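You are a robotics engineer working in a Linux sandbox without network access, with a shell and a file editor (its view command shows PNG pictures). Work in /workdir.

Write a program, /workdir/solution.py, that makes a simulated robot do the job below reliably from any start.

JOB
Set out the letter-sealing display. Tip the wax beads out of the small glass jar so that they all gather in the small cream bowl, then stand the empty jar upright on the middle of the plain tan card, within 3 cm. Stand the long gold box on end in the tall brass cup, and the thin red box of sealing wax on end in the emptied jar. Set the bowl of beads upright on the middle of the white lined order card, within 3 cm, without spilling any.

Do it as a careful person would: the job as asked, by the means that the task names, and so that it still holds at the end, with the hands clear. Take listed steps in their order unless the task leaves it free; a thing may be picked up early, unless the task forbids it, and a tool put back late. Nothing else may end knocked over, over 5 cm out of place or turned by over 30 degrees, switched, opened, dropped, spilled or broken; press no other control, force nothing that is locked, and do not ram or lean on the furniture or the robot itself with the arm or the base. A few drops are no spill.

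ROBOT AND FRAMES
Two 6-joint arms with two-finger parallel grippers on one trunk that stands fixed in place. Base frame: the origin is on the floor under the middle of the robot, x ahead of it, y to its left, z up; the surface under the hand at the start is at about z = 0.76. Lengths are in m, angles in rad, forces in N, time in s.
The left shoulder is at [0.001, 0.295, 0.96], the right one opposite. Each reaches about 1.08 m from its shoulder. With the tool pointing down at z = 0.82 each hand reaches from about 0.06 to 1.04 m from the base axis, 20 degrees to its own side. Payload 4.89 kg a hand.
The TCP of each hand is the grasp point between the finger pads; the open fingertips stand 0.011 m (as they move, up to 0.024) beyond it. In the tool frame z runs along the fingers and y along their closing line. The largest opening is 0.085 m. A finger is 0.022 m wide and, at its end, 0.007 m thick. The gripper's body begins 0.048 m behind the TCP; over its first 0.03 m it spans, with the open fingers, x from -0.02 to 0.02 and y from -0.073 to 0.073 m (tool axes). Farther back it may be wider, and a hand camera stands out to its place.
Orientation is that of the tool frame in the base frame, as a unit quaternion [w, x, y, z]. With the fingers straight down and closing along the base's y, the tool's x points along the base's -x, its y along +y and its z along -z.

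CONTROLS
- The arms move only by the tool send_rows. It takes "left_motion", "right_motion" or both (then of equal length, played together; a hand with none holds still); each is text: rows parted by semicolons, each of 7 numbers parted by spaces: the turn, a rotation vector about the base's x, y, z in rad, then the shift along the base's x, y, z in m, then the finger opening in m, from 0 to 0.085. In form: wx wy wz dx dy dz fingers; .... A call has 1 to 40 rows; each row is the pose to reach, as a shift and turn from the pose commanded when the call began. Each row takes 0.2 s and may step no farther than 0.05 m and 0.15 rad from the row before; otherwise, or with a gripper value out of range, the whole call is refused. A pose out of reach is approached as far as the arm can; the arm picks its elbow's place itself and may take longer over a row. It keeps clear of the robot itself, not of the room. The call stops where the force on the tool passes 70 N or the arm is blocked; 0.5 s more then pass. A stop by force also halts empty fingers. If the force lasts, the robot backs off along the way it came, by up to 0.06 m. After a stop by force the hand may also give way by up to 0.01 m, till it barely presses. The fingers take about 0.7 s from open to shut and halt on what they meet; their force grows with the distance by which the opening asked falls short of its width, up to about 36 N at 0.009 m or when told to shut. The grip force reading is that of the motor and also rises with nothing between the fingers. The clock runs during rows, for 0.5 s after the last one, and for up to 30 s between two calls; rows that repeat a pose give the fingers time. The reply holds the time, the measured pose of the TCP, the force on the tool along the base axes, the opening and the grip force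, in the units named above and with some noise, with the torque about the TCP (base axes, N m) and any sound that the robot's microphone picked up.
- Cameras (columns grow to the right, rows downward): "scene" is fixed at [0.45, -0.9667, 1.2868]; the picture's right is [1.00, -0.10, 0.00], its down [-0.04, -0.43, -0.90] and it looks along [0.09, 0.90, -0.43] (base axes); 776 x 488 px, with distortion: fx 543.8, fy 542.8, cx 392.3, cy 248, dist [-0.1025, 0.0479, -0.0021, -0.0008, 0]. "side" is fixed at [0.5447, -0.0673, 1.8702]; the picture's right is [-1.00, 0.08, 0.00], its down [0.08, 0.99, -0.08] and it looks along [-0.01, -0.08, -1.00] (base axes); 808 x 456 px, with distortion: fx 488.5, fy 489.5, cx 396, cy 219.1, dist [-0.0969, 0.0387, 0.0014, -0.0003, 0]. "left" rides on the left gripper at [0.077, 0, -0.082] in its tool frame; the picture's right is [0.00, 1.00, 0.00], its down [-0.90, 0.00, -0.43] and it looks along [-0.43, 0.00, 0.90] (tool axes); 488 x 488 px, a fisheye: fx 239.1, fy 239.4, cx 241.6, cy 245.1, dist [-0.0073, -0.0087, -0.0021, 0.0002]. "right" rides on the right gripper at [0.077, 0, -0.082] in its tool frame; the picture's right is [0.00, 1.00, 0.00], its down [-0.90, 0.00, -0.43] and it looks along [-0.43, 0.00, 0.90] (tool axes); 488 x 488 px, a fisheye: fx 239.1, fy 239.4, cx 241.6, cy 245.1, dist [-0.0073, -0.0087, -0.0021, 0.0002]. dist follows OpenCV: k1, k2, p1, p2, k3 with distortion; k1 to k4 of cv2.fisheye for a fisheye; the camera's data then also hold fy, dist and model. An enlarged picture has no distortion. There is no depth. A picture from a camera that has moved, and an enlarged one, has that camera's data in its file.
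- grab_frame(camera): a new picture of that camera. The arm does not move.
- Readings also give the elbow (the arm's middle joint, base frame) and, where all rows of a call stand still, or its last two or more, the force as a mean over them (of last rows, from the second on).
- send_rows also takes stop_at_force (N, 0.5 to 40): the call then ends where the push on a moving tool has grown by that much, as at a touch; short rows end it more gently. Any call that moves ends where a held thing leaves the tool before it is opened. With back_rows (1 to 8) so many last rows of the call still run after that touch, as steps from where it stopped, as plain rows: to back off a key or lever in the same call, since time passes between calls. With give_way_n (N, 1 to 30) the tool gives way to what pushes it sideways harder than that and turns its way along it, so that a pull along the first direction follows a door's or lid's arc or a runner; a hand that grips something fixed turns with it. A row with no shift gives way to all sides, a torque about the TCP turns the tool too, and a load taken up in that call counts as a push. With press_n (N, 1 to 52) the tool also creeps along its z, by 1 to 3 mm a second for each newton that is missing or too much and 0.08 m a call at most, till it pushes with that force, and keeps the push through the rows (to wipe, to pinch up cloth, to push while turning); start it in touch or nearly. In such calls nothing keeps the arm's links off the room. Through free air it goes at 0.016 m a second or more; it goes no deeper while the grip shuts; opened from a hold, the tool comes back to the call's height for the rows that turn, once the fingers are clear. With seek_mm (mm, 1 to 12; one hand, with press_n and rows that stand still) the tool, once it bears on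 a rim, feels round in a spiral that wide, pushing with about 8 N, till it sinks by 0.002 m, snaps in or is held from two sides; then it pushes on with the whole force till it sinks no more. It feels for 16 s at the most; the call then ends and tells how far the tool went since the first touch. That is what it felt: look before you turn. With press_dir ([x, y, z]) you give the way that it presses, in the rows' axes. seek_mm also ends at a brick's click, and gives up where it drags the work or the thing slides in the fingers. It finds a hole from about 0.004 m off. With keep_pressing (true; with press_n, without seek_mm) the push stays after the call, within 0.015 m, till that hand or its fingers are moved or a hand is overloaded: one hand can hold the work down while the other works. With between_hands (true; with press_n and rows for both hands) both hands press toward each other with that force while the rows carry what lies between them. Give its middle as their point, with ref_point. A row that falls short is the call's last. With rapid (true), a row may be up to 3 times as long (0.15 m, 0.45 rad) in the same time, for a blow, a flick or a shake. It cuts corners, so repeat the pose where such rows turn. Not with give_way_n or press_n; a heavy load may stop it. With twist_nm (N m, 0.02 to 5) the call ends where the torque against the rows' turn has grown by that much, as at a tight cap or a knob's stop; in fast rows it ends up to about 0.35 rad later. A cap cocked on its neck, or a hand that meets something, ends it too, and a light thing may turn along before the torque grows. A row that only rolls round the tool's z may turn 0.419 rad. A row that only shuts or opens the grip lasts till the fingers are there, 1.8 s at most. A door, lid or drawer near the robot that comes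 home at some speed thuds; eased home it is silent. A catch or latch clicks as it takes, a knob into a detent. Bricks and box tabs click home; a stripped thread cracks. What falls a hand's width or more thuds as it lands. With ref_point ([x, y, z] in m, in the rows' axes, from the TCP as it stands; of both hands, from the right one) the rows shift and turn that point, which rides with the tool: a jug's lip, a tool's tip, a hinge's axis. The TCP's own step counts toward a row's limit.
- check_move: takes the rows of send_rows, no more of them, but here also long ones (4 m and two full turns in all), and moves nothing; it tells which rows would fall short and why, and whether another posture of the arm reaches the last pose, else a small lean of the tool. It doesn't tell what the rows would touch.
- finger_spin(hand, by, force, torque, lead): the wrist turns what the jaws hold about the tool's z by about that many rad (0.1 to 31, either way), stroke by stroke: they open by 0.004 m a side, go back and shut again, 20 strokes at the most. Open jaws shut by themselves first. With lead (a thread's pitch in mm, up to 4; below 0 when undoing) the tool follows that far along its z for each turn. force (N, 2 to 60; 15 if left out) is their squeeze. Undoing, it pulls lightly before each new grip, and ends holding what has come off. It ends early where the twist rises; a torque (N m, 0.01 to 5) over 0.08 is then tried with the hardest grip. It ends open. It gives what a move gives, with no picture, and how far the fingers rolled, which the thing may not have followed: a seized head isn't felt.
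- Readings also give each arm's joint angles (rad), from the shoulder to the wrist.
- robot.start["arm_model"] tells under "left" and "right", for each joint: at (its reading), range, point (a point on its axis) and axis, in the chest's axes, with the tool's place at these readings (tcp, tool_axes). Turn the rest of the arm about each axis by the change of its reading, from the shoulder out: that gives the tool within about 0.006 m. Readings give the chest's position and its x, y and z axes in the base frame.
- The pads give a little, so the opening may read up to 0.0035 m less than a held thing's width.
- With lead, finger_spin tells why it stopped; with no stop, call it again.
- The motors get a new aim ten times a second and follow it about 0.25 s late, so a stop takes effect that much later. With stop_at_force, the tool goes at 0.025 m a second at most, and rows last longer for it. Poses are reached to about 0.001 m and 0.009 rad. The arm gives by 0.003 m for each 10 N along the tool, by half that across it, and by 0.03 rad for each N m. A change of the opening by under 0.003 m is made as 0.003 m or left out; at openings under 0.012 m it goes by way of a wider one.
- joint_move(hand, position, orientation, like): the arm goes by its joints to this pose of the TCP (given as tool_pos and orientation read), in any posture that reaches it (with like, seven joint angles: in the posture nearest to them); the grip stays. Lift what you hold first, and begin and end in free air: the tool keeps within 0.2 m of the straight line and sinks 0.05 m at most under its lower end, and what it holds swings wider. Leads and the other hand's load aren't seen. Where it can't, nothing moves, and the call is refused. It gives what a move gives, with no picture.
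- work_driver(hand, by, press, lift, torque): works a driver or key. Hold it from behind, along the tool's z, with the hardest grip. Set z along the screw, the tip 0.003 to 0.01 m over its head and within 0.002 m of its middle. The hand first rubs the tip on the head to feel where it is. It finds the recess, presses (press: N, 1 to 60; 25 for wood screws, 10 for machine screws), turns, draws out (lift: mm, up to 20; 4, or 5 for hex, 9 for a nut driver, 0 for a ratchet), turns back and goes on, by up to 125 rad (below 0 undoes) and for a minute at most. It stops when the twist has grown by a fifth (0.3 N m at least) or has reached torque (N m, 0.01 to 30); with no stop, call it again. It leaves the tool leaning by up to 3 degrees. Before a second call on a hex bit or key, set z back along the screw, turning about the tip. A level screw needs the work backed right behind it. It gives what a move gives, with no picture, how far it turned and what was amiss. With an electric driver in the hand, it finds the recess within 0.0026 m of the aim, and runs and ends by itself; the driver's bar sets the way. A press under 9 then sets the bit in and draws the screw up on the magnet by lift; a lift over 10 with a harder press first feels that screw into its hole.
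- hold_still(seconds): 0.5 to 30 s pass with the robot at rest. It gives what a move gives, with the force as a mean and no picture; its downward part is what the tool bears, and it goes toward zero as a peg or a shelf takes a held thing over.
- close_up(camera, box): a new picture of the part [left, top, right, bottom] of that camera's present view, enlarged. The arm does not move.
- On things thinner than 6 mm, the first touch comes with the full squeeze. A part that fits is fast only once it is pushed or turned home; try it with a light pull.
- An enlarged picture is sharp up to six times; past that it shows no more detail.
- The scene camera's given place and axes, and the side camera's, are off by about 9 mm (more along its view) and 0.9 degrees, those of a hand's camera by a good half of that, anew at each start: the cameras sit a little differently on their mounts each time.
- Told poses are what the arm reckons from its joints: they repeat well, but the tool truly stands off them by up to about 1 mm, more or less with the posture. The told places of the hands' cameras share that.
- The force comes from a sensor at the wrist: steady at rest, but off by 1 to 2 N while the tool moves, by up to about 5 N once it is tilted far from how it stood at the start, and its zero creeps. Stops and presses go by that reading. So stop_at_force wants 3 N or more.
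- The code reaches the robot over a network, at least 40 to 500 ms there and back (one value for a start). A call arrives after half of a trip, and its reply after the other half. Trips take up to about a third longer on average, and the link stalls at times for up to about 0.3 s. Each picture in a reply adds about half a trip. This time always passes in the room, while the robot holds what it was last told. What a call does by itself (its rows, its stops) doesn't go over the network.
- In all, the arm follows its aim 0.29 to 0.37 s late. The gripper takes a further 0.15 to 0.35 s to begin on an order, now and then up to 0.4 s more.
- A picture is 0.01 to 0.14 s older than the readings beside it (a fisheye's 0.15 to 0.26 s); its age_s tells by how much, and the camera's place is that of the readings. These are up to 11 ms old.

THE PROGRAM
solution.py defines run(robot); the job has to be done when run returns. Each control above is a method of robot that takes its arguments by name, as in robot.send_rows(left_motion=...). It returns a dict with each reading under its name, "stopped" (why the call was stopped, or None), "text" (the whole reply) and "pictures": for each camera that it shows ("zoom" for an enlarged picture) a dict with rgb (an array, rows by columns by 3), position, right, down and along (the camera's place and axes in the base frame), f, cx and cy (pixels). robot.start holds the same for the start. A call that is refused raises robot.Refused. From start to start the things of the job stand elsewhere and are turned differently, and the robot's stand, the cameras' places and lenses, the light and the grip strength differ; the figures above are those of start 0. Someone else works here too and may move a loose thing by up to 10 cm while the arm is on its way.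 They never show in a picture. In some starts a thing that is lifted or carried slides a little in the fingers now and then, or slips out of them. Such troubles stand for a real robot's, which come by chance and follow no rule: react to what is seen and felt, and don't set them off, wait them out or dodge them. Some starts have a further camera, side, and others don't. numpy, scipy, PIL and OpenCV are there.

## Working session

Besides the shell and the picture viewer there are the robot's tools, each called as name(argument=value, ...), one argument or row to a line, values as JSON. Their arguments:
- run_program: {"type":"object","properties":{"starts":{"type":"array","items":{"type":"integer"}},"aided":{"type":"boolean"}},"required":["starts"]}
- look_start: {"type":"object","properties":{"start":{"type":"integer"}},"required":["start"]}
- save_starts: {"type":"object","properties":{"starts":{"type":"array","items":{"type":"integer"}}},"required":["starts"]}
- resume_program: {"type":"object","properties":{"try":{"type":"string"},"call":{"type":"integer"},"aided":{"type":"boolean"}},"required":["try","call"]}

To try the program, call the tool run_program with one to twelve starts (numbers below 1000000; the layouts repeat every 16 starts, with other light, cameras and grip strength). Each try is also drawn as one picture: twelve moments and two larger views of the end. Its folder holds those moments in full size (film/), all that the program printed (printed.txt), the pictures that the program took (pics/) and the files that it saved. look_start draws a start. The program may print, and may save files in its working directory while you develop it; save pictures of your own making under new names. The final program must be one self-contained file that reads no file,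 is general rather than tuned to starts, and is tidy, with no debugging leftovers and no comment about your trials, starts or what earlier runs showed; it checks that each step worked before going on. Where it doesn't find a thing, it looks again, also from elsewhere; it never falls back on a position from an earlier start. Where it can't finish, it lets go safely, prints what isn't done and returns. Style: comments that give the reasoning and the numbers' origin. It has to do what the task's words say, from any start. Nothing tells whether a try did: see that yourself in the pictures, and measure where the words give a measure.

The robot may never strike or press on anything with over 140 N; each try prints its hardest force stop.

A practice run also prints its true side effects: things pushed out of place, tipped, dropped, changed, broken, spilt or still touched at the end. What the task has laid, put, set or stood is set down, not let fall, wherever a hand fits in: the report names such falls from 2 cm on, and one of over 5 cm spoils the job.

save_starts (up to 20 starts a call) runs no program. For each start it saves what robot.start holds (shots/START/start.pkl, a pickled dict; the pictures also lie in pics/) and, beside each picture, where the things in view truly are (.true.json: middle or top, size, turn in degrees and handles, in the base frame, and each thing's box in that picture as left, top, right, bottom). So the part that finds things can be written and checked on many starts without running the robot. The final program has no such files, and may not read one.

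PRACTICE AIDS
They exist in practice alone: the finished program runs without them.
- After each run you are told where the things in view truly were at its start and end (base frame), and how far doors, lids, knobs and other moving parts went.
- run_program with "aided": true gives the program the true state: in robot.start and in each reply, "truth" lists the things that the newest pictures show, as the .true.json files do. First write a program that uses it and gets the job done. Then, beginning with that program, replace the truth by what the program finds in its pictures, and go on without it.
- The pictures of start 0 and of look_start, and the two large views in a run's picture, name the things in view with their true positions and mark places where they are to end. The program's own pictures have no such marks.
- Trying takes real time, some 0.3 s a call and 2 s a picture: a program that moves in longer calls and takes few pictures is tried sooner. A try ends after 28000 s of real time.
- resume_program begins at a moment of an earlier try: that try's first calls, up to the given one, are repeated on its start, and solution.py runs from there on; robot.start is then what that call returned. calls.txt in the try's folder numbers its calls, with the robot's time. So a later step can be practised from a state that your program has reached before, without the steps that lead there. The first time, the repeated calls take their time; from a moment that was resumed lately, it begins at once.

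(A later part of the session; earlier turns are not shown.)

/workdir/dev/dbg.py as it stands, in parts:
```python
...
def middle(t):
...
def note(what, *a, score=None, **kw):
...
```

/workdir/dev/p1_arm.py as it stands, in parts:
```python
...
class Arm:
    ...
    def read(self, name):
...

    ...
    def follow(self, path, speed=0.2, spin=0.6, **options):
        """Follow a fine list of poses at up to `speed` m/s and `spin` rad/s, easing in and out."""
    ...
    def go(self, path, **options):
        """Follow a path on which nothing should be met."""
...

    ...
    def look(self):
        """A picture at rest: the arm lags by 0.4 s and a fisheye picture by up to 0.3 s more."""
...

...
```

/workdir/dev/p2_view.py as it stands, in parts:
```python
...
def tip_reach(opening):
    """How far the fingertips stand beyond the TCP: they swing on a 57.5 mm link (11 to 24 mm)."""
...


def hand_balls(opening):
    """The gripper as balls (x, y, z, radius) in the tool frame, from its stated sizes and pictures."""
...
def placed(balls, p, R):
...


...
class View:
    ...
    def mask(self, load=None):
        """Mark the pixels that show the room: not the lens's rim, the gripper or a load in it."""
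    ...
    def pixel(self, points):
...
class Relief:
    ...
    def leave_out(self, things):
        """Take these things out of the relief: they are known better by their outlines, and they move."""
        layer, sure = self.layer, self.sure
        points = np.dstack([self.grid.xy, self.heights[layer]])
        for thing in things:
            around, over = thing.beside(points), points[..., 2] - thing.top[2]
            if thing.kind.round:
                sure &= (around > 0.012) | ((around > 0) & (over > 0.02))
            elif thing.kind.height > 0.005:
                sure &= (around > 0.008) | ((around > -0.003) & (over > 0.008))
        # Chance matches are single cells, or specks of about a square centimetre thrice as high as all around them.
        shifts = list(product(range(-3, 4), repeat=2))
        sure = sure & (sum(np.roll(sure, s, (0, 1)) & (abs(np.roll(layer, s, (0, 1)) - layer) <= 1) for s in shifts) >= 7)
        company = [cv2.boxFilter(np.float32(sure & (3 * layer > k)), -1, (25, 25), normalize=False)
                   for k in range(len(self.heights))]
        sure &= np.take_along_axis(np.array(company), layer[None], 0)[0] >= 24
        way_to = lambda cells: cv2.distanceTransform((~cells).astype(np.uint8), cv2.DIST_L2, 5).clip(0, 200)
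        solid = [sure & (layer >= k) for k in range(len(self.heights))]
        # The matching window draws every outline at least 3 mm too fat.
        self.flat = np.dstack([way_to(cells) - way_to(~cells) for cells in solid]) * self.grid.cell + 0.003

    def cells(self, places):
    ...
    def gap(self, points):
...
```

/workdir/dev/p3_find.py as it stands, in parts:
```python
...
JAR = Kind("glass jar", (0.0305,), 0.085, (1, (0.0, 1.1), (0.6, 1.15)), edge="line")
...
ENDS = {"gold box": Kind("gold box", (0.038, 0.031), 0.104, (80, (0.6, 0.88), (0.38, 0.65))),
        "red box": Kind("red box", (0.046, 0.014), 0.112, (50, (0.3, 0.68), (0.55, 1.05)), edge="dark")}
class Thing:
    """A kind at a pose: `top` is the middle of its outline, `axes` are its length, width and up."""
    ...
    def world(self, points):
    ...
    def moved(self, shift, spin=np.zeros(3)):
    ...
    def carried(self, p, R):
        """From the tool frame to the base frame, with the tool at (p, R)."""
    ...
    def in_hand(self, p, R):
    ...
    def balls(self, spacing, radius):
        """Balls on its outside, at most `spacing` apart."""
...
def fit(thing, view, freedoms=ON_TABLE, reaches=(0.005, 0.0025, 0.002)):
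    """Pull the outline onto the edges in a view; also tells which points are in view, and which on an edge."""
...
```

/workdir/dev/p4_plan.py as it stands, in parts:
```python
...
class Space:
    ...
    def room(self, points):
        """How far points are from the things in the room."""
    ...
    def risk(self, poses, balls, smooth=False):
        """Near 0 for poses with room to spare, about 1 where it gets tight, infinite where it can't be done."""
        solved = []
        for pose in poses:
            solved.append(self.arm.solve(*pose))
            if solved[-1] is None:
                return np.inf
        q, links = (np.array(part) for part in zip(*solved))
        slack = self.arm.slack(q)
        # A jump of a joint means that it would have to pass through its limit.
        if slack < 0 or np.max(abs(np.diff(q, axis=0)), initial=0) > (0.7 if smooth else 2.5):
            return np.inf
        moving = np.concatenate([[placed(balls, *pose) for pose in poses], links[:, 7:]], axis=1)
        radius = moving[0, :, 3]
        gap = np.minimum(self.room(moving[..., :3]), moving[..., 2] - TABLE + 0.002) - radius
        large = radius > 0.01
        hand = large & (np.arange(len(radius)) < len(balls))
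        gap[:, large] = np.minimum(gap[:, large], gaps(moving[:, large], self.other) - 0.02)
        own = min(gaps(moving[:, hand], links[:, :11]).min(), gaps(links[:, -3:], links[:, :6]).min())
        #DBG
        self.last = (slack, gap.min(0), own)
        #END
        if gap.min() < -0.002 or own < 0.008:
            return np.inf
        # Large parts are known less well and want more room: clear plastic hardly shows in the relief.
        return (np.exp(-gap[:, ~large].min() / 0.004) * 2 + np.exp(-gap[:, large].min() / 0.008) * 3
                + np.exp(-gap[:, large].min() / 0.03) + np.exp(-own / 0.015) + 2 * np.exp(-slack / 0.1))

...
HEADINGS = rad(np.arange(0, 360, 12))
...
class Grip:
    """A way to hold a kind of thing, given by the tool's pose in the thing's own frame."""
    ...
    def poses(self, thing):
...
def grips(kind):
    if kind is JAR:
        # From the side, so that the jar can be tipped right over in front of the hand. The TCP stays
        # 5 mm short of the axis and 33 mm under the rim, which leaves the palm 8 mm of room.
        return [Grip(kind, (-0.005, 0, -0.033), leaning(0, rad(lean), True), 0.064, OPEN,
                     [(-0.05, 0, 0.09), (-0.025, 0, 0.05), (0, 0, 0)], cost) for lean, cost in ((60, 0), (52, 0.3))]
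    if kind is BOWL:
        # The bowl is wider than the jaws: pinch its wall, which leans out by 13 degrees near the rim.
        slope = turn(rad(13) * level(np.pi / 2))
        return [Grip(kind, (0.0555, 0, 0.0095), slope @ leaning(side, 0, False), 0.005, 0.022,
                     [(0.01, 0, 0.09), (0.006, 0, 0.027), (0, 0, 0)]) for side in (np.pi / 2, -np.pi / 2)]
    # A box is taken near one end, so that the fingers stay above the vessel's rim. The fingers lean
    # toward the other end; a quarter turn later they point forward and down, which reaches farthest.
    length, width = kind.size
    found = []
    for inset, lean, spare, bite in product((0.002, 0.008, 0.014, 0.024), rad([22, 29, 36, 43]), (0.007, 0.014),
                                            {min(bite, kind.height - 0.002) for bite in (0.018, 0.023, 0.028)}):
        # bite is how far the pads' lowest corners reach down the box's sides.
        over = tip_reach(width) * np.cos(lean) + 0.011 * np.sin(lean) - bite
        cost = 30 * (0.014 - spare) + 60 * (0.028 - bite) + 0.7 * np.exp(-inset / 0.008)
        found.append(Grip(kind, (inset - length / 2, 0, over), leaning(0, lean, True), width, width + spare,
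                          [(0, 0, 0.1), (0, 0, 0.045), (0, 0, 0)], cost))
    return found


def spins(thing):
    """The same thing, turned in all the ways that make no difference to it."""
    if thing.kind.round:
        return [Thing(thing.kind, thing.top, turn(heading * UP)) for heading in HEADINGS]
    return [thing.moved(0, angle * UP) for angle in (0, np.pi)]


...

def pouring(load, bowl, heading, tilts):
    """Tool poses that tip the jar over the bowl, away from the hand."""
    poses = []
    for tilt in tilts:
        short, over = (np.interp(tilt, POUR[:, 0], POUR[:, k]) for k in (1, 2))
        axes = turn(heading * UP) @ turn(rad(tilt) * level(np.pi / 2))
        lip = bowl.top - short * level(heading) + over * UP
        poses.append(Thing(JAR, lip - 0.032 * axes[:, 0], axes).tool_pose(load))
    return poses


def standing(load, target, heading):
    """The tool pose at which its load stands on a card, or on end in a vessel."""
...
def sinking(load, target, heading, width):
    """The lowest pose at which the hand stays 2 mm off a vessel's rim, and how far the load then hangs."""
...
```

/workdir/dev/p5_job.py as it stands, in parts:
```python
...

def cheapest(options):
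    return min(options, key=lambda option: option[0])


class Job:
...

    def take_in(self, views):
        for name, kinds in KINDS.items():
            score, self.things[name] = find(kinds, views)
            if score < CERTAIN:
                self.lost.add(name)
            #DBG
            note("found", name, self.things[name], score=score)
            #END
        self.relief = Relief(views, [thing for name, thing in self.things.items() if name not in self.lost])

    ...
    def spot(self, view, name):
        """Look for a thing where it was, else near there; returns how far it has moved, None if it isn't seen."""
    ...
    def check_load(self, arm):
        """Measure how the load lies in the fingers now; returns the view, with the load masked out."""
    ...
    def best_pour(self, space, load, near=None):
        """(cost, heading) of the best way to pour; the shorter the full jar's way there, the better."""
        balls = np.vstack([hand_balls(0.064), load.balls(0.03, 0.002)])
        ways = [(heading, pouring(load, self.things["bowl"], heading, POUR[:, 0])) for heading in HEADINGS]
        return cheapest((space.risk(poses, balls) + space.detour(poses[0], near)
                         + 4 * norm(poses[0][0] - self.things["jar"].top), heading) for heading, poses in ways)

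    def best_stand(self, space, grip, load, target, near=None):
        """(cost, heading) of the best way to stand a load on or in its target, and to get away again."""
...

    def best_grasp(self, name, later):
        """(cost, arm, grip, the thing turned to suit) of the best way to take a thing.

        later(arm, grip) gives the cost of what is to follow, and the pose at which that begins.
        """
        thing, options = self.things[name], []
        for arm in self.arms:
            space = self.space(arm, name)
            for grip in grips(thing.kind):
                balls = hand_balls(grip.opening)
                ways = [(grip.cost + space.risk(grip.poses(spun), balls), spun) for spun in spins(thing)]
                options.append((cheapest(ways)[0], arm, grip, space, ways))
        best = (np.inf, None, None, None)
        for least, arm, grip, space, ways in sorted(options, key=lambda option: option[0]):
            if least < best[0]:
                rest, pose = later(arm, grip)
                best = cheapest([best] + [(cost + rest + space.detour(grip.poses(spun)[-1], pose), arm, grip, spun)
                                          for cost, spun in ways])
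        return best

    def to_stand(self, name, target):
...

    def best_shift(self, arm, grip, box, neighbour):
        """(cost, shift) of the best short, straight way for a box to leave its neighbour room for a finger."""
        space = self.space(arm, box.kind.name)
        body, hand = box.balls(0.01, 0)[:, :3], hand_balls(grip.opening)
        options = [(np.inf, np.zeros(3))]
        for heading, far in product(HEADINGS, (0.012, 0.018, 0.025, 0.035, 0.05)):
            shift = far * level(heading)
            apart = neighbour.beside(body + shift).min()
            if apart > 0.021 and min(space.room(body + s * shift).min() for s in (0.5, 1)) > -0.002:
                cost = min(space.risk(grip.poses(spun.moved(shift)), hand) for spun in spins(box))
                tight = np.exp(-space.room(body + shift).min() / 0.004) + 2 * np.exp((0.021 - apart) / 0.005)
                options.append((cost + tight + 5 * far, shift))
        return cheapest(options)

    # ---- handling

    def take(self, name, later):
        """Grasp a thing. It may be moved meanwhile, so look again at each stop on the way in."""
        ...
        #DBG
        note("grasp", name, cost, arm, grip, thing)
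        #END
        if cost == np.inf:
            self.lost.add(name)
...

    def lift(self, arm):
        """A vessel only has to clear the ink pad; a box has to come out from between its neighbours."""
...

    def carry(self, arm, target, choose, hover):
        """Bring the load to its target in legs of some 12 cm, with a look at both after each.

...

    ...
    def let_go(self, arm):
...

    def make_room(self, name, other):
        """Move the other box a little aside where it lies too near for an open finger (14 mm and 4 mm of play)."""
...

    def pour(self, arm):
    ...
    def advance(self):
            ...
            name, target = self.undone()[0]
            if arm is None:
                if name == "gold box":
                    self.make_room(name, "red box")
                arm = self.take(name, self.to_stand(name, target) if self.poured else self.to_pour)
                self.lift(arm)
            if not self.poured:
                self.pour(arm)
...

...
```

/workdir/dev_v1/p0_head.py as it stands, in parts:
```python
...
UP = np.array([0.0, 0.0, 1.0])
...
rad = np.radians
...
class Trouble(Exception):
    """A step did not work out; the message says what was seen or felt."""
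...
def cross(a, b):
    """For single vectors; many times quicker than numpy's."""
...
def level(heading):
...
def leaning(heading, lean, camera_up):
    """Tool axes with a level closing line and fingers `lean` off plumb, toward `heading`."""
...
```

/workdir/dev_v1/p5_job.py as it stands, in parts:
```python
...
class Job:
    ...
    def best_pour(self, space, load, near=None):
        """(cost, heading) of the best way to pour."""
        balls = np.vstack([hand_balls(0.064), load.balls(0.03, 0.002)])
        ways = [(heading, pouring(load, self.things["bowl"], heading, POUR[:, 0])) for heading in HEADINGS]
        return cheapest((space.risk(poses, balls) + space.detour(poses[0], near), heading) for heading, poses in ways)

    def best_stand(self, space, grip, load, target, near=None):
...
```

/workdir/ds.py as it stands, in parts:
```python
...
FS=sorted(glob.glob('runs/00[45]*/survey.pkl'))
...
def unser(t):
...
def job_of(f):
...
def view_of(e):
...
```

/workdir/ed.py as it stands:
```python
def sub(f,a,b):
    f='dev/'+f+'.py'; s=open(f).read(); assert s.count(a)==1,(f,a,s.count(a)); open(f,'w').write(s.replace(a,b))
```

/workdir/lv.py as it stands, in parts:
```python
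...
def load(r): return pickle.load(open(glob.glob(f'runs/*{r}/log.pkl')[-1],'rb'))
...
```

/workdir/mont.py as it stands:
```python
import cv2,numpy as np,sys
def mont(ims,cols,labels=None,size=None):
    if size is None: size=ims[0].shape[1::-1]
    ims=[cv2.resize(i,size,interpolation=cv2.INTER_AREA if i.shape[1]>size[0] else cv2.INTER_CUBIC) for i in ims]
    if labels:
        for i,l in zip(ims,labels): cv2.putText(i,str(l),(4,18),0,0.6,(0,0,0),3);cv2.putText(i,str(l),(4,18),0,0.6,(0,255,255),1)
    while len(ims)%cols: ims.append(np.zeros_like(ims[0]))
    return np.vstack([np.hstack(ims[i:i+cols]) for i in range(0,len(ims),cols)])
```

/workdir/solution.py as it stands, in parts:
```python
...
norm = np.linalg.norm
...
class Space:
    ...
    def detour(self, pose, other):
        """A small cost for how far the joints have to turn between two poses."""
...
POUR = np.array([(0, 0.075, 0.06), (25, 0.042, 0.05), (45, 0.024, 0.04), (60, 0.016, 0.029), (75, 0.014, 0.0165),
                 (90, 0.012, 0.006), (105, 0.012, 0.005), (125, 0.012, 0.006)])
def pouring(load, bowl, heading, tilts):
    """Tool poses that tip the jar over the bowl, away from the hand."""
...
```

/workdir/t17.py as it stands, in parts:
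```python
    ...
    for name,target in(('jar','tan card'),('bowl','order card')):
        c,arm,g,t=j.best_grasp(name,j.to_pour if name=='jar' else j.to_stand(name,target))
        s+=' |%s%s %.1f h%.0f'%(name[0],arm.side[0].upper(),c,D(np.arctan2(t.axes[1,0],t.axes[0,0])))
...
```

```bash
cd /workdir && python - <<'E'
from ed import sub
s=open('dev/p4_plan.py').read()
a=s.index('    # A box is taken near one end'); b=s.index('def spins')
s=s[:a]+'''    # A box is taken near one end, so that the fingers stay above the vessel's rim. The fingers lean
    # toward the other end; a quarter turn later they point forward and down, which reaches farthest.
    return box_grips(kind, (0.002, 0.008, 0.014, 0.024), (22, 29, 36, 43))


def box_grips(kind, insets, leans, spares=(0.007, 0.014), bites=(0.018, 0.023, 0.028)):
    """Grips across a box, by how far from its end they are, the fingers' lean in degrees, the spare
    opening on the way in, and how far the pads' lowest corners reach down the box's sides."""
    length, width = kind.size
    found = []
    for inset, lean, spare, bite in product(insets, rad(leans), spares, {min(b, kind.height - 0.002) for b in bites}):
        over = tip_reach(width) * np.cos(lean) + 0.011 * abs(np.sin(lean)) - bite
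        cost = 30 * (0.014 - spare) + 60 * (0.028 - bite) + 0.7 * np.exp(-inset / 0.008)
        found.append(Grip(kind, (inset - length / 2, 0, over), leaning(0, lean, True), width, width + spare,
                          [(0, 0, 0.1), (0, 0, 0.045), (0, 0, 0)], cost))
    return found


'''+s[b:]
open('dev/p4_plan.py','w').write(s)

sub('p5_job','''    def best_grasp(self, name, later):
        """(cost, arm, grip, the thing turned to suit) of the best way to take a thing.

        later(arm, grip) gives the cost of what is to follow, and the pose at which that begins.
        """
        thing, options = self.things[name], []
        for arm in self.arms:
            space = self.space(arm, name)
            for grip in grips(thing.kind):
''','''    def best_grasp(self, name, choice, later):
        """(cost, arm, grip, the thing turned to suit) of the best way to take a thing, from a choice of grips.

        later(arm, grip) gives the cost of what is to follow, and the pose at which that begins.
        """
        thing, options = self.things[name], []
        for arm in self.arms:
            space = self.space(arm, name)
            for grip in choice:
''')
s=open('dev/p5_job.py').read()
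a=s.index('    def best_shift'); b=s.index('    # ---- handling')
s=s[:a]+'''    def best_shift(self, arm, neighbour):
        """The best short, straight way for a held box to where it and its neighbour have room for a finger."""
        box, space, spaces = self.things[self.held], self.space(arm), [self.space(each) for each in self.arms]
        body, usual = box.balls(0.01, 0)[:, :3], box_grips(box.kind, [0.008], [29], [0.007], [0.023])[0]
        options = [(np.inf, np.zeros(3))]
        for heading, far in product(HEADINGS, (0.007, 0.012, 0.018, 0.025, 0.035, 0.05)):
            shift = far * level(heading)
            apart = neighbour.gap(body + shift).min()
            if apart > 0.021 and min(space.room(body + s * shift).min() for s in (0.5, 1)) > -0.002:
                now = space.risk([(arm.p + shift, arm.R)], hand_balls(arm.grip.release))
                later = min(each.risk(usual.poses(spun.moved(shift)), hand_balls(usual.opening))
                            for each, spun in product(spaces, spins(box)))
                tight = np.exp(-space.room(body + shift).min() / 0.004) + 2 * np.exp((0.021 - apart) / 0.005)
                options.append((now / 2 + later + tight + 5 * far, shift))
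        return cheapest(options)[1]

'''+s[b:]
a=s.index('    def take'); b=s.index('        #DBG\n        note("grasp"')
s=s[:a]+'''    def take(self, name, grasp):
        """Grasp a thing. It may be moved meanwhile, so look again at each stop on the way in."""
        cost, arm, grip, thing = grasp
'''+s[b:]
a=s.index('    def make_room'); b=s.index('    def pour')
s=s[:a]+'''    def shift(self, name, neighbour):
        """Move a box a little aside. It barely leaves the table, so nearly any grip will do."""
        choice = box_grips(self.things[name].kind, (0.003, 0.008, 0.02, 0.035, 0.05), (-12, 0, 15, 30))
        arm = self.take(name, self.best_grasp(name, choice, lambda arm, grip: (0.0, None)))
        (p, R), shift = arm.pose, self.best_shift(arm, self.things[neighbour])
        #DBG
        note("shift", shift)
        #END
        arm.go([(p + 0.004 * UP, R)], speed=0.02)
        arm.follow([(p + shift + 0.004 * UP, R)], speed=0.02, stop_at_force=4)
        arm.follow([(arm.p - 0.008 * UP, R)], speed=0.005, stop_at_force=3)
        self.let_go(arm)
        if self.spot(arm.look(), name) is None:
            self.lost.add(name)
            raise Trouble(f"the {name} isn't where it was put")

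    def fetch(self, name, target):
        """Take a thing and lift it; beside a box, first make room for an open finger (14 mm and 5 mm of play)."""
        def plan():
            later = self.to_stand(name, target) if self.poured else self.to_pour
            return self.best_grasp(name, grips(self.things[name].kind), later)

        if name in ENDS:
            other, = set(ENDS) - {name}
            if self.things[name].gap(self.things[other].balls(0.01, 0)[:, :3]).min() < 0.019:
                self.shift(other, name)
            if plan()[0] > CRAMPED:
                self.shift(name, other)
        arm = self.take(name, plan())
        # A vessel only has to clear the table; a box has to come out from between its neighbours.
        p, R = arm.pose
        rises = [0.055 * UP, 0.09 * UP - 0.03 * R[:, 2]] if name in ENDS else [0.022 * UP]
        arm.go([(p + rise, R) for rise in rises], speed=0.05)
        arm.trail = []
        return arm

'''+s[b:]
a=s.index('    def lift'); b=s.index('    def carry')
s=s[:a]+s[b:]
open('dev/p5_job.py','w').write(s)
sub('p5_job','''            if arm is None:
                if name == "gold box":
                    self.make_room(name, "red box")
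                arm = self.take(name, self.to_stand(name, target) if self.poured else self.to_pour)
                self.lift(arm)
''','''            arm = arm or self.fetch(name, target)
''')
sub('p5_job','''

def cheapest''','''
CRAMPED = 7  # the cost of a grasp at which the fingers have next to no play


def cheapest''')
E
cat > t5.py <<'E'
from ds import *
D=np.degrees
for f in FS[int(sys.argv[1])::int(sys.argv[2])]:
    j=job_of(f); s=f.split('/')[1][9:].ljust(3); t0=time.time()
    def show(name,G):
        global s
        c,arm,g,t=G
        if arm is None: s+=' |'+name+' INF'; return
        sp=j.space(arm,name); r=sp.risk(g.poses(t),hand_balls(g.opening)); p,R=g.poses(t)[-1]
        s+=' |%s%s %.1f h%.0f'%(name[0],arm.side[0].upper(),c,D(np.arctan2(t.axes[1,0],t.axes[0,0])))
        s+=' l%.0f o%.0f i%.0f z%.0f g%.0f'%(D(np.arccos(-R[2,2])),1000*g.opening,1000*((p-t.top)@t.axes[:,0]+t.kind.size[0]/2),1000*(p[2]-t.top[2]),1000*sp.last[1].min())
    def shift(name,nb):
        global s
        G=j.best_grasp(name,box_grips(j.things[name].kind,(0.003, 0.008, 0.02, 0.035, 0.05), (-12, 0, 15, 30)),lambda a,g:(0,None)); show(name,G)
        c,arm,g,t=G
        if arm is None: return
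        arm.p,arm.R=g.poses(t)[-1]; arm.grip=g; j.held=name; sh=j.best_shift(arm,j.things[nb]); j.held=None; s+=' sh %.0f,%.0f'%(*(1000*sh[:2]),); j.things[name]=t.moved(sh)
    j.things['jar']=Thing(JAR,j.things['tan card'].top+.085*UP)
    for name,target in(('gold box','cup'),('red box','jar')):
        other,=set(ENDS)-{name}; plan=lambda:j.best_grasp(name,grips(j.things[name].kind),j.to_stand(name,target))
        if j.things[name].gap(j.things[other].balls(0.01,0)[:,:3]).min()<0.019: shift(other,name)
        if plan()[0]>CRAMPED: s+=' CRAMPED'; shift(name,other)
        c,arm,g,t=G=plan(); show(name,G)
        if arm is None: continue
        c,h=j.best_stand(j.space(arm,name,target),g,g.load,j.things[target],g.poses(t)[-1]); s+=' S%.1f h%.0f'%(c,D(h))
        s+=' hang%.0f'%(1000*sinking(g.load,j.things[target],h,g.width)[2])
        j.things[name]=g.load.carried(*standing(g.load,j.things[target],h))
    print(s,'%.0fs'%(time.time()-t0),flush=True)
E
export OMP_NUM_THREADS=1; (python t5.py 0 2 > /tmp/a0 2>&1 &  python t5.py 1 2 > /tmp/a1 2>&1; wait); cat /tmp/a0 /tmp/a1
```

```text
Traceback (most recent call last):
  File "/workdir/t5.py", line 22, in <module>
    if plan()[0]>CRAMPED: s+=' CRAMPED'; shift(name,other)
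       ~~~~^^
  File "/workdir/t5.py", line 20, in <lambda>
    other,=set(ENDS)-{name}; plan=lambda:j.best_grasp(name,grips(j.things[name].kind),j.to_stand(name,target))
                                         ^^^^^^^^^^^^
AttributeError: 'Job' object has no attribute 'best_grasp'
Traceback (most recent call last):
  File "/workdir/t5.py", line 21, in <module>
    if j.things[name].gap(j.things[other].balls(0.01,0)[:,:3]).min()<0.019: shift(other,name)
                                                                            ~~~~~^^^^^^^^^^^^
  File "/workdir/t5.py", line 14, in shift
    G=j.best_grasp(name,box_grips(j.things[name].kind,(0.003, 0.008, 0.02, 0.035, 0.05), (-12, 0, 15, 30)),lambda a,g:(0,None)); show(name,G)
      ^^^^^^^^^^^^
AttributeError: 'Job' object has no attribute 'best_grasp'
```

```bash
cd /workdir && python - <<'E'
from ed import sub
old=open('runs/013_start0/solution.py').read()
lostpart=old[old.index('    def take_in'):old.index('    def take(self')]
s=open('dev/p5_job.py').read()
a=s.index('    def take(self')
s=s[:a]+lostpart+s[a:]
a=s.index('    def best_shift'); b=s.index('    # ---- handling')
s=s[:a]+'''    def best_shift(self, arm, neighbour):
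        """The best short, straight way for a held box to where it and its neighbour have room for a finger."""
        box, space, spaces = self.things[self.held], self.space(arm), [self.space(each) for each in self.arms]
        body, usual = box.balls(0.01, 0)[:, :3], box_grips(box.kind, [0.008], [29], [0.007], [0.023])[0]
        options = [(np.inf, np.zeros(3))]
        for heading, far in product(HEADINGS, (0.007, 0.012, 0.018, 0.025, 0.035, 0.05)):
            shift = far * level(heading)
            apart = neighbour.gap(body + shift).min()
            if apart > 0.021 and min(space.room(body + s * shift).min() for s in (0.5, 1)) > -0.002:
                now = space.risk([(arm.p + shift, arm.R)], hand_balls(arm.grip.release))
                later = min(each.risk(usual.poses(spun.moved(shift)), hand_balls(usual.opening))
                            for each, spun in product(spaces, spins(box)))
                tight = np.exp(-space.room(body + shift).min() / 0.004) + 2 * np.exp((0.021 - apart) / 0.005)
                options.append((now / 2 + later + tight + 5 * far, shift))
        return cheapest(options)[1]

'''+s[b:]
open('dev/p5_job.py','w').write(s)
sub('p5_job','''        """(cost, heading) of the best way to pour."""
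        balls = np.vstack([hand_balls(0.064), load.balls(0.03, 0.002)])
        ways = [(heading, pouring(load, self.things["bowl"], heading, POUR[:, 0])) for heading in HEADINGS]
        return cheapest((space.risk(poses, balls) + space.detour(poses[0], near), heading) for heading, poses in ways)
''','''        """(cost, heading) of the best way to pour; the shorter the full jar's way there, the better."""
        balls = np.vstack([hand_balls(0.064), load.balls(0.03, 0.002)])
        ways = [(heading, pouring(load, self.things["bowl"], heading, POUR[:, 0])) for heading in HEADINGS]
        return cheapest((space.risk(poses, balls) + space.detour(poses[0], near)
                         + 4 * norm(poses[0][0] - self.things["jar"].top), heading) for heading, poses in ways)
''')
sub('p5_job','''    def best_grasp(self, name, later):
        """(cost, arm, grip, the thing turned to suit) of the best way to take a thing.
''','''    def best_grasp(self, name, choice, later):
        """(cost, arm, grip, the thing turned to suit) of the best way to take a thing, from a choice of grips.
''')
sub('p5_job','for grip in grips(thing.kind):','for grip in choice:')
E
grep -n "    def " dev/p5_job.py | tr '\n' ' ' | cut -c1-2500; (cd dev && git init -q 2>/dev/null; git add -A . && git -c user.name=a -c user.email=a@b commit -qm wip) ; sed -i 's/best_grasp(name,j.to_pour/best_grasp(name,grips(j.things[name].kind),j.to_pour/' t17.py
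export OMP_NUM_THREADS=1; (python t5.py 0 2 > /tmp/a0 2>&1 &  python t5.py 1 2 > /tmp/a1 2>&1; wait); cat /tmp/a0 /tmp/a1
```

```text
27:    def __init__(self, robot): 38:    def contents(self, vessel): 41:    def place(self, name, thing): 48:    def other(self, arm): 51:    def space(self, arm, *without): 57:    def park(self, arm): 62:    def travel(self, arm, goal): 70:    def survey(self): 83:    def take_in(self, views): 93:    def watch(self, place, earlier=()): 109:    def seek(self, name): 129:    def spot(self, view, name): 149:    def check_load(self, arm): 179:    def best_pour(self, space, load, near=None): 186:    def best_stand(self, space, grip, load, target, near=None): 197:    def best_grasp(self, name, choice, later): 217:    def to_stand(self, name, target): 218:        def later(arm, grip): 223:    def to_pour(self, arm, grip): 228:    def best_shift(self, arm, neighbour): 246:    def take(self, name, grasp): 278:    def carry(self, arm, target, choose, hover): 306:    def lower(self, arm, p, R, beyond): 318:    def let_go(self, arm): 326:    def put_back(self, arm): 339:    def shift(self, name, neighbour): 355:    def fetch(self, name, target): 357:        def plan(): 375:    def pour(self, arm): 390:    def put(self, arm, name, target): 394:        def choose(space): 397:        def hover(heading): 416:    def verify(self, name, target): 442:    def undone(self): 444:        def done(name, target): 451:    def advance(self): 474:    def recover(self): 494:    def attempt(self, action, *arguments): 
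0   |gR 4.8 h-2 l29 o45 i8 z7 g3 S1.9 h192 hang8 |rR 1.6 h97 l22 o28 i14 z-1 g11 S0.6 h120 hang0 3s
3   |gR 4.1 h96 l29 o52 i8 z7 g9 S1.6 h168 hang8 |rR 2.7 h1 l29 o28 i14 z9 g5 S0.7 h288 hang5 4s
11  |gL 3.8 h-95 l36 o45 i8 z2 g4 S0.6 h168 hang4 |rR 2.2 h0 l22 o28 i14 z4 g4 S0.5 h312 hang1 4s
14  CRAMPED |gold box INF |gold box INF |rR 3.1 h0 l36 o21 i14 z3 g2 S0.4 h288 hang2 2s
17  |rL 2.0 h180 l12 o21 i50 z8 g3 sh 18,30 |gR 4.0 h-1 l36 o52 i8 z7 g4 S1.3 h180 hang7 |rR 1.2 h-0 l29 o28 i14 z-1 g14 S0.5 h252 hang0 4s
5   |rL 1.9 h179 l12 o21 i50 z8 g4 sh -40,29 |gR 4.6 h-3 l29 o52 i8 z2 g2 S1.6 h192 hang6 |rL 2.5 h179 l22 o28 i14 z9 g15 S0.6 h264 hang2 2s
7   |rL 2.1 h179 l12 o21 i50 z8 g2 sh 18,30 |gR 4.5 h-1 l36 o52 i8 z7 g2 S1.3 h180 hang7 |rR 1.6 h-1 l29 o28 i14 z-1 g8 S0.5 h264 hang0 5s
2   |rL 1.9 h-180 l12 o21 i50 z8 g3 sh 18,30 |gR 4.3 h-1 l29 o52 i8 z7 g4 S1.8 h192 hang8 |rR 1.5 h0 l22 o28 i14 z-1 g10 S0.6 h252 hang0 5s
10  |gR 3.0 h88 l29 o45 i2 z7 g7 S0.7 h168 hang2 |rR 2.5 h1 l22 o28 i14 z4 g3 S0.6 h300 hang1 5s
13  |rL 1.9 h179 l12 o21 i50 z8 g3 sh 23,26 |gR 4.4 h-1 l36 o52 i8 z7 g2 S1.3 h180 hang7 |rR 1.3 h-1 l36 o28 i14 z-2 g13 S0.3 h288 hang0 4s
15  |gR 4.5 h-1 l29 o52 i8 z7 g3 S1.9 h192 hang8 |rL 1.3 h-95 l22 o21 i14 z-1 g12 S0.5 h264 hang0 3s
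4   |rL 2.1 h180 l12 o21 i50 z8 g3 sh 11,33 |gR 4.5 h-1 l36 o52 i8 z7 g2 S1.4 h180 hang7 |rR 1.7 h-0 l29 o28 i14 z4 g11 S0.5 h264 hang2 4s
6   |gR 4.9 h100 l22 o52 i2 z7 g11 S2.1 h192 hang2 |rR 2.6 h0 l36 o21 i14 z3 g4 S0.4 h288 hang2 3s
9   |rL 2.1 h180 l12 o21 i50 z8 g3 sh 13,22 |gR 6.0 h-1 l29 o45 i8 z7 g-0 S1.9 h192 hang8 |rR 1.9 h-0 l36 o28 i14 z3 g11 S0.4 h288 hang2 3sbash: git: command not found
```

```bash
cd /workdir && mkdir -p bak && cp -r dev bak/01 && cat > t10.py <<'E'
from ds import *
j=job_of([f for f in FS if 'start14' in f][0]); t=j.things['gold box']; tan=j.things['tan card'].top; print(t.top-tan,t.axes[:,0])
for arm in j.arms:
  sp=j.space(arm,'gold box')
  for s in spins(t):
    best=[]
    for ins,lean,sp_,bite in product((-.003,0.003, 0.008, 0.02, 0.035, 0.05), (-25,-12, 0, 15, 30),(.007,),(.012,.018,.028)):
        g=box_grips(t.kind,[ins],[lean],[sp_],[bite])[0]
        sp.last=None; r=sp.risk(g.poses(s),hand_balls(g.opening))
        if sp.last: k=int(sp.last[1].argmin()); best.append((round(float(sp.last[1].min())*1000,1),k,round(float(r),1),ins,lean,bite,(1000*(placed(hand_balls(g.opening),*g.poses(s)[-1])[min(k,79),:3]-tan)).round()))
    print(arm.side,s.axes[:2,0]); [print('   ',b) for b in sorted(best,key=lambda b:b[0])[-4:]]
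r=j.relief; h=(r.flat<=0.0).sum(2)*5; h0=(r.flat<=0.003).sum(2)*5
a,b=r.cells(tan[:2]+[[.255,-.21],[.375,-.02]])
for i in range(a[1],a[0],-1): print('%4.0f'%(1000*(r.grid.xy[i,0,0]-tan[0])),''.join('.' if v==0 else '0123456789ABCDEFGHIJ'[v//10] for v in h0[i,b[1]:b[0]:-1]))
E
python t10.py
```

```text
[ 0.3083 -0.1077  0.03  ] [-0.0044  1.      0.    ]
right [-0.0044  1.    ]
    (-7.5, 34, inf, 0.05, 30, 0.012, array([ 358., -133.,   88.]))
    (-5.5, 52, inf, 0.05, 15, 0.012, array([ 275., -108.,   31.]))
    (-5.5, 52, inf, 0.05, 15, 0.018, array([ 275., -108.,   25.]))
    (-4.7, 36, inf, 0.035, 0, 0.028, array([ 356., -122.,  105.]))
right [ 0.0044 -1.    ]
    (-5.5, 15, inf, 0.035, -12, 0.028, array([275., -87.,  16.]))
    (-5.5, 15, inf, 0.05, -25, 0.012, array([ 275., -100.,   34.]))
    (-5.5, 15, inf, 0.05, -12, 0.012, array([ 275., -102.,   32.]))
    (-5.5, 15, inf, 0.05, -12, 0.018, array([ 275., -102.,   26.]))
left [-0.0044  1.    ]
    (-3.0, 52, inf, 0.035, -12, 0.012, array([ 275., -129.,   32.]))
    (-3.0, 52, inf, 0.035, -12, 0.018, array([ 275., -129.,   26.]))
    (-3.0, 52, inf, 0.035, 0, 0.012, array([ 275., -126.,   29.]))
    (-3.0, 52, inf, 0.035, 0, 0.018, array([ 275., -126.,   23.]))
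left [ 0.0044 -1.    ]
    (-5.5, 15, inf, 0.05, 15, 0.028, array([ 275., -108.,   15.]))
    (-5.5, 15, inf, 0.05, 30, 0.012, array([ 275., -111.,   31.]))
    (-5.5, 15, inf, 0.05, 30, 0.018, array([ 275., -111.,   25.]))
    (-5.5, 15, inf, 0.05, 30, 0.028, array([ 275., -111.,   15.]))
 374 ................3333..333.3.................................................
 372 22222222222............33.33................................................
 369 .......................33.33................................................
 367 ......................333.33................................................
 364 ......................333.3.................................................
 362 ............................................................................
 359 ............................................................................
 357 ............................................................................
 354 ............................................................................
 352 ............................................................................
 349 ............................................................................
 347 .....................................................................888....
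 344 ..............................................................8....99999999.
 342 ............................................................888.............
 339 ...........................................................888.9..9999......
 337 ...........................................................88...9...........
 334 .............................................................8.9999999999999
 332 .............................................................8.9999999999999
 329 ................................................................999.........
 327 ............................................................................
 324 ...............................................................9............
 322 ...............................................................99...........
 319 ............................................................................
 317 ............................................................................
 314 ............................................................................
 312 ..........................................................................8.
 309 ................................................................5.5....99999
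 307 ..............................................................5..444444.....
 304 ..............................................................5.............
 302 ..............................................................5.444444...777
 299 ............................................................................
 297 ............................................................................
 294 ............................................................................
 292 ............................................................................
 289 ............................................................................
 287 ............................................................................
 284 ............................................................................
 282 ............................................................................
 279 ............................................................................
 277 ....5555555555555555555555555555555555555555555.............................
 274 5..5555555555555555555555555555555555555555555555...........................
 272 5.5555555555555555555555555555555555555555555555............................
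 269 .55...555555555555555555555555555555555555.555..............................
 267 5555..55555555555555555555555555555555555555555.............................
 264 5555555555555555555555555555555555555555555555..............................
 262 555.........................................55..............................
 259 .............................................5..............................
 257 ............................................5...............................
```

```bash
cd /workdir && python - <<'E'
from ed import sub
sub('p2_view','''        # The matching window draws every outline at least 3 mm too fat.
        self.flat = np.dstack([way_to(cells) - way_to(~cells) for cells in solid]) * self.grid.cell + 0.003''',
'''        # The matching window, which reaches two cells to each side, draws every outline that much too fat.
        self.flat = (np.dstack([way_to(cells) - way_to(~cells) for cells in solid]) + 1.8) * self.grid.cell''')
sub('p4_plan','''        if gap.min() < -0.002 or own < 0.008:''','''        # The relief is good to 4 mm: by that much a finger may seem to overlap it and still fit.
        if gap.min() < -0.004 or gap[:, large].min() < -0.001 or own < 0.008:''')
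sub('p4_plan','spares=(0.007, 0.014)','spares=(0.0045, 0.008, 0.014)')
sub('p4_plan','cost = 30 * (0.014 - spare) + 60','cost = 2 * np.exp(-spare / 2 / 0.004) + 60')
sub('p5_job','''    def shift(self, name, neighbour):
        """Move a box a little aside. It barely leaves the table, so nearly any grip will do."""
        choice = box_grips(self.things[name].kind, (0.003, 0.008, 0.02, 0.035, 0.05), (-12, 0, 15, 30))
        arm = self.take(name, self.best_grasp(name, choice, lambda arm, grip: (0.0, None)))
''','''    def shift(self, name, grasp, neighbour):
        """Move a box a little aside."""
        arm = self.take(name, grasp)
''')
sub('p5_job','''                self.shift(other, name)
            if plan()[0] > CRAMPED:
                self.shift(name, other)
''','''                self.shift(other, self.any_grasp(other), name)
            # A grasp costs about 4 more where the fingers have no play at all; then the box is first drawn out.
            if plan()[0] > self.any_grasp(name)[0] + 5:
                self.shift(name, self.any_grasp(name), other)
''')
sub('p5_job','''    def to_stand(self''','''    def any_grasp(self, name):
        """The best way to take a box that will barely leave the table, for which nearly any grip will do."""
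        choice = box_grips(self.things[name].kind, (0.003, 0.008, 0.02, 0.035, 0.05), (-12, 0, 15, 30))
        return self.best_grasp(name, choice, lambda arm, grip: (0.0, None))

    def to_stand(self''')
sub('p5_job','''
CRAMPED = 7  # the cost of a grasp at which the fingers have next to no play
''','')
s=open('t5.py').read()
s=s.replace("G=j.best_grasp(name,box_grips(j.things[name].kind,(0.003, 0.008, 0.02, 0.035, 0.05), (-12, 0, 15, 30)),lambda a,g:(0,None))","G=j.any_grasp(name)").replace("if plan()[0]>CRAMPED:","s+=' a%.1f'%j.any_grasp(name)[0]\n        if plan()[0]>j.any_grasp(name)[0]+5:")
open('t5.py','w').write(s)
E
export OMP_NUM_THREADS=1; (python t5.py 0 2 > /tmp/a0 2>&1 &  python t5.py 1 2 > /tmp/a1 2>&1; wait); cat /tmp/a0 /tmp/a1
```

```text
0   a1.2 |gR 5.1 h-2 l29 o46 i8 z7 g4 S1.9 h192 hang8 a1.2 |rR 1.9 h97 l22 o28 i14 z-1 g12 S0.6 h120 hang0 4s
3   a1.9 |gR 4.2 h96 l29 o52 i8 z7 g10 S1.5 h168 hang8 a0.7 |rR 2.6 h1 l22 o28 i14 z4 g4 S0.6 h300 hang1 6s
11  a2.3 |gL 3.7 h-95 l36 o52 i8 z-3 g3 S0.6 h168 hang4 a0.6 |rR 2.4 h0 l22 o28 i14 z9 g7 S0.5 h312 hang2 6s
14  a5.0 |gL 6.5 h-90 l29 o42 i2 z2 g-2 S0.7 h132 hang0 a0.6 |rR 3.2 h0 l43 o28 i14 z2 g3 S0.5 h288 hang4 3s
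17  |rL 2.7 h180 l12 o22 i50 z8 g2 sh 18,30 a1.3 |gR 4.2 h-1 l36 o52 i8 z7 g5 S1.3 h180 hang7 a0.9 |rR 1.6 h-0 l29 o28 i14 z-1 g15 S0.5 h252 hang0 5s
5   |rL 2.5 h179 l12 o22 i50 z8 g3 sh -46,20 a1.5 |gR 4.6 h-3 l36 o52 i8 z7 g3 S1.5 h180 hang7 a0.7 |rL 3.0 h179 l22 o28 i14 z9 g12 S0.6 h264 hang2 3s
7   |rL 2.7 h179 l12 o18 i50 z8 g4 sh 18,30 a1.3 |gR 4.4 h-1 l36 o52 i8 z7 g3 S1.3 h180 hang7 a0.8 |rR 1.9 h-1 l29 o28 i14 z-1 g9 S0.5 h264 hang0 6s
2   |rL 2.5 h-180 l12 o22 i50 z8 g3 sh 18,30 a1.3 |gR 4.5 h-1 l29 o52 i8 z7 g5 S1.8 h192 hang8 a1.0 |rR 1.8 h0 l29 o28 i14 z-1 g9 S0.5 h252 hang0 7s
10  a1.4 |gR 3.5 h88 l36 o52 i2 z7 g3 S0.4 h168 hang1 a0.6 |rR 2.5 h1 l22 o28 i14 z4 g4 S0.6 h300 hang1 6s
13  |rL 2.6 h179 l12 o22 i50 z8 g3 sh 23,26 a1.4 |gR 4.4 h-1 l36 o52 i8 z7 g3 S1.3 h180 hang7 a0.9 |rR 1.7 h-1 l36 o28 i14 z-2 g15 S0.3 h288 hang0 6s
15  a1.3 |gR 4.5 h-1 l29 o52 i8 z7 g4 S1.8 h192 hang8 a1.0 |rL 1.6 h-95 l22 o28 i14 z-1 g9 S0.5 h264 hang0 5s
4   |rL 2.7 h180 l12 o18 i50 z8 g4 sh 11,33 a1.3 |gR 4.8 h-1 l36 o52 i8 z7 g2 S1.4 h180 hang7 a0.8 |rR 2.0 h-0 l29 o28 i14 z4 g11 S0.5 h264 hang2 6s
6   a1.7 |gL 5.0 h-80 l36 o46 i2 z7 g3 S0.4 h168 hang1 a0.6 |rR 3.1 h0 l36 o28 i14 z3 g3 S0.4 h288 hang2 5s
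9   |rL 2.7 h180 l12 o22 i50 z8 g2 sh 13,22 a1.5 |gR 6.2 h-1 l36 o42 i8 z7 g1 S1.4 h180 hang7 a0.7 |rR 2.2 h-0 l36 o28 i14 z3 g12 S0.4 h288 hang2 5s
```

```bash
cd /workdir && python - <<'E'
from ed import sub
sub('p5_job','''        self.things[name], self.held, self.panel, self.mishaps = thing, name, None, 0
        self.check_load(arm)
''','''        self.things[name], self.held, self.panel, self.mishaps = thing, name, None, 0
''')
sub('p5_job','''        arm = self.take(name, plan())
''','''        arm = self.take(name, plan())
        self.check_load(arm)
''')
E
cat > t14.py <<'E'
from lv import *
import ds
def settled2(jar, view, A=float(sys.argv[1]), B=float(sys.argv[2]), C=float(sys.argv[3])):
    x, y, z = view.tool_axes.T
    freedoms = np.array([(*B * UP, 0, 0, 0), (*C * cross(y,UP), 0, 0, 0), (*A*cross(y, jar.top - view.tool_at), *A * y)])
    fits = [fit(jar.moved(-drop * UP), view, freedoms) for drop in (0, 0.007, 0.014, 0.021)]
    fitted, seen, hit = max(fits, key=lambda found: found[2].sum() - 300 * norm(found[0].top - jar.top))
    return fitted if hit.sum() > max(30, 0.6 * seen.sum()) else jar
tot=[]
for r in sys.argv[4:]:
  L=[e for e in load(r) if e['what']=='held' and 'jar' in e['prior'][0]]
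  for F in(settled,settled2):
    load_=None; s=''; 
    for e in L[:14]:
        v=view_of(e); v.mask(); p=unser(e['prior']); T=e['truth']['wax bead jar']
        if load_ is None: load_=p.in_hand(v.tool_at,v.tool_axes)
        b=load_.carried(v.tool_at,v.tool_axes)
        if b.axes[2,2]<.5: continue
        t=F(b,v); load_=t.in_hand(v.tool_at,v.tool_axes)
        er=(1000*norm(middle(t)-T['centre']),np.degrees(np.arccos(t.axes[2,2].clip(-1,1)))-T['tilt']); tot.append((F is settled2,*er))
        s+=' %.0f/%+.0f'%er
    print(r[-7:],F.__name__[-1],s)
tot=np.array(tot)
for k in(0,1): print(np.sqrt((tot[tot[:,0]==k,1:]**2).mean(0)))
E
OMP_NUM_THREADS=1 python t14.py 0.1 0.003 0.001 013_start0 013_start6 013_start8 013_start13 011_start4 011_start6 011_start9 011_start5 011_start7 010_start6
```

```text
_start0 d  0/+0 1/+0 1/+1 2/-1 2/+1 2/-0 2/-0 1/-2
_start0 2  1/+1 0/+1 1/+1 4/-4 4/+4 4/+3 5/+3 4/+3
_start6 d  2/+0 2/+0 2/+0 2/+0 3/+0 2/+0 2/+0 5/+4 3/-7 1/-7 2/-7 2/-7
_start6 2  1/+1 2/+1 1/+1 2/+0 3/+0 2/+1 2/+1 5/+4 5/-7 5/-4 5/-2 5/-2
_start8 d  1/+0 1/+1 1/+1 1/+1 1/-0 1/-1 2/-1 2/-2 2/-3 2/-3 2/-3
_start8 2  2/+1 1/+0 1/+1 2/+2 2/+0 2/+0 2/-1 2/-3 2/-3 2/-3 1/-3
start13 d  2/+0 0/+1 1/+1 1/+1 1/-1 2/-1 1/-1 1/-1 2/-1 1/-1
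start13 2  3/+2 3/+3 2/+3 2/+3 3/+2 3/+2 3/+2 2/+2 3/+2 3/+2
_start4 d  0/+0 1/+0 1/+0 1/+1 1/-1 2/-2 1/-1 1/+0 1/+1
_start4 2  1/+1 1/+1 1/+1 1/+2 2/-2 1/+1 1/+2 1/+2 1/+1
_start6 d  2/+0 2/+0 2/+0 2/+0 2/+0 2/+0 2/+0 2/+0 1/+0 2/+0 1/+1 1/+1 1/+1
_start6 2  2/+1 2/+1 1/+0 2/+0 1/+1 1/+0 2/+0 2/-0 1/+0 1/+0 1/+1 1/+2 1/+2
_start9 d  1/+0 1/+0 1/+0 1/+0 1/-1 0/+0 1/+0 1/+1
_start9 2  2/+1 2/+1 1/+1 1/+1 1/-1 1/-0 1/+2 1/+1
_start5 d  1/+1 1/+1 2/+2 1/+1 1/-0 1/-1 1/-1 1/+1 1/-1 1/+1 1/+1 1/+1 1/-1
_start5 2  1/+1 1/+1 1/+2 1/+1 1/-0 1/-1 1/-0 1/+1 1/-0 1/+0 1/+0 1/+0 1/-1
_start7 d  2/+0 2/+0 1/-0 1/-1 2/-1 1/-1 0/-1 1/-1 1/-1
_start7 2  1/+1 1/+1 1/-2 1/-2 1/-3 0/-1 1/-1 1/-1 1/-1
_start6 d  1/+1 1/+2 2/-2
_start6 2  1/+1 1/+1 2/-0
[1.497  1.7307]
[2.1162 1.8417]
```

```bash
cd /workdir && cat > t22.py <<'E'
from lv import *
ims=[];labs=[]
for r,n in (('013_start6',72),('013_start6',91),('013_start6',97),('013_start6',106),('013_start0',86),('013_start13',92),('013_start13',101),('013_start8',101)):
    e=[e for e in load(r) if e['n']==n and e['what']=='held'][0]; v=view_of(e); t=unser(e['thing'])
    im=cv2.resize(v.rgb[130:430,92:392,::-1].astype(np.uint8),(440,440),interpolation=cv2.INTER_CUBIC); k=440/300
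    for P,c in((t.kind.outline,(0,255,0)),(t.kind.outline*.031/.0305-.085*UP,(255,0,255))):
        for u in v.pixel(t.world(P))[::2]:
            u=(u-[92,130]+.5)*k-.5
            if 0<=u.min() and u.max()<439: im[int(u[1]+.5),int(u[0]+.5)]=c
    ims.append(im); labs.append('%s %d'%(r[-7:],n))
cv2.imwrite('v/a.png',mont(ims,4,labs))
E
python t22.py
```

```text
(no output)
```

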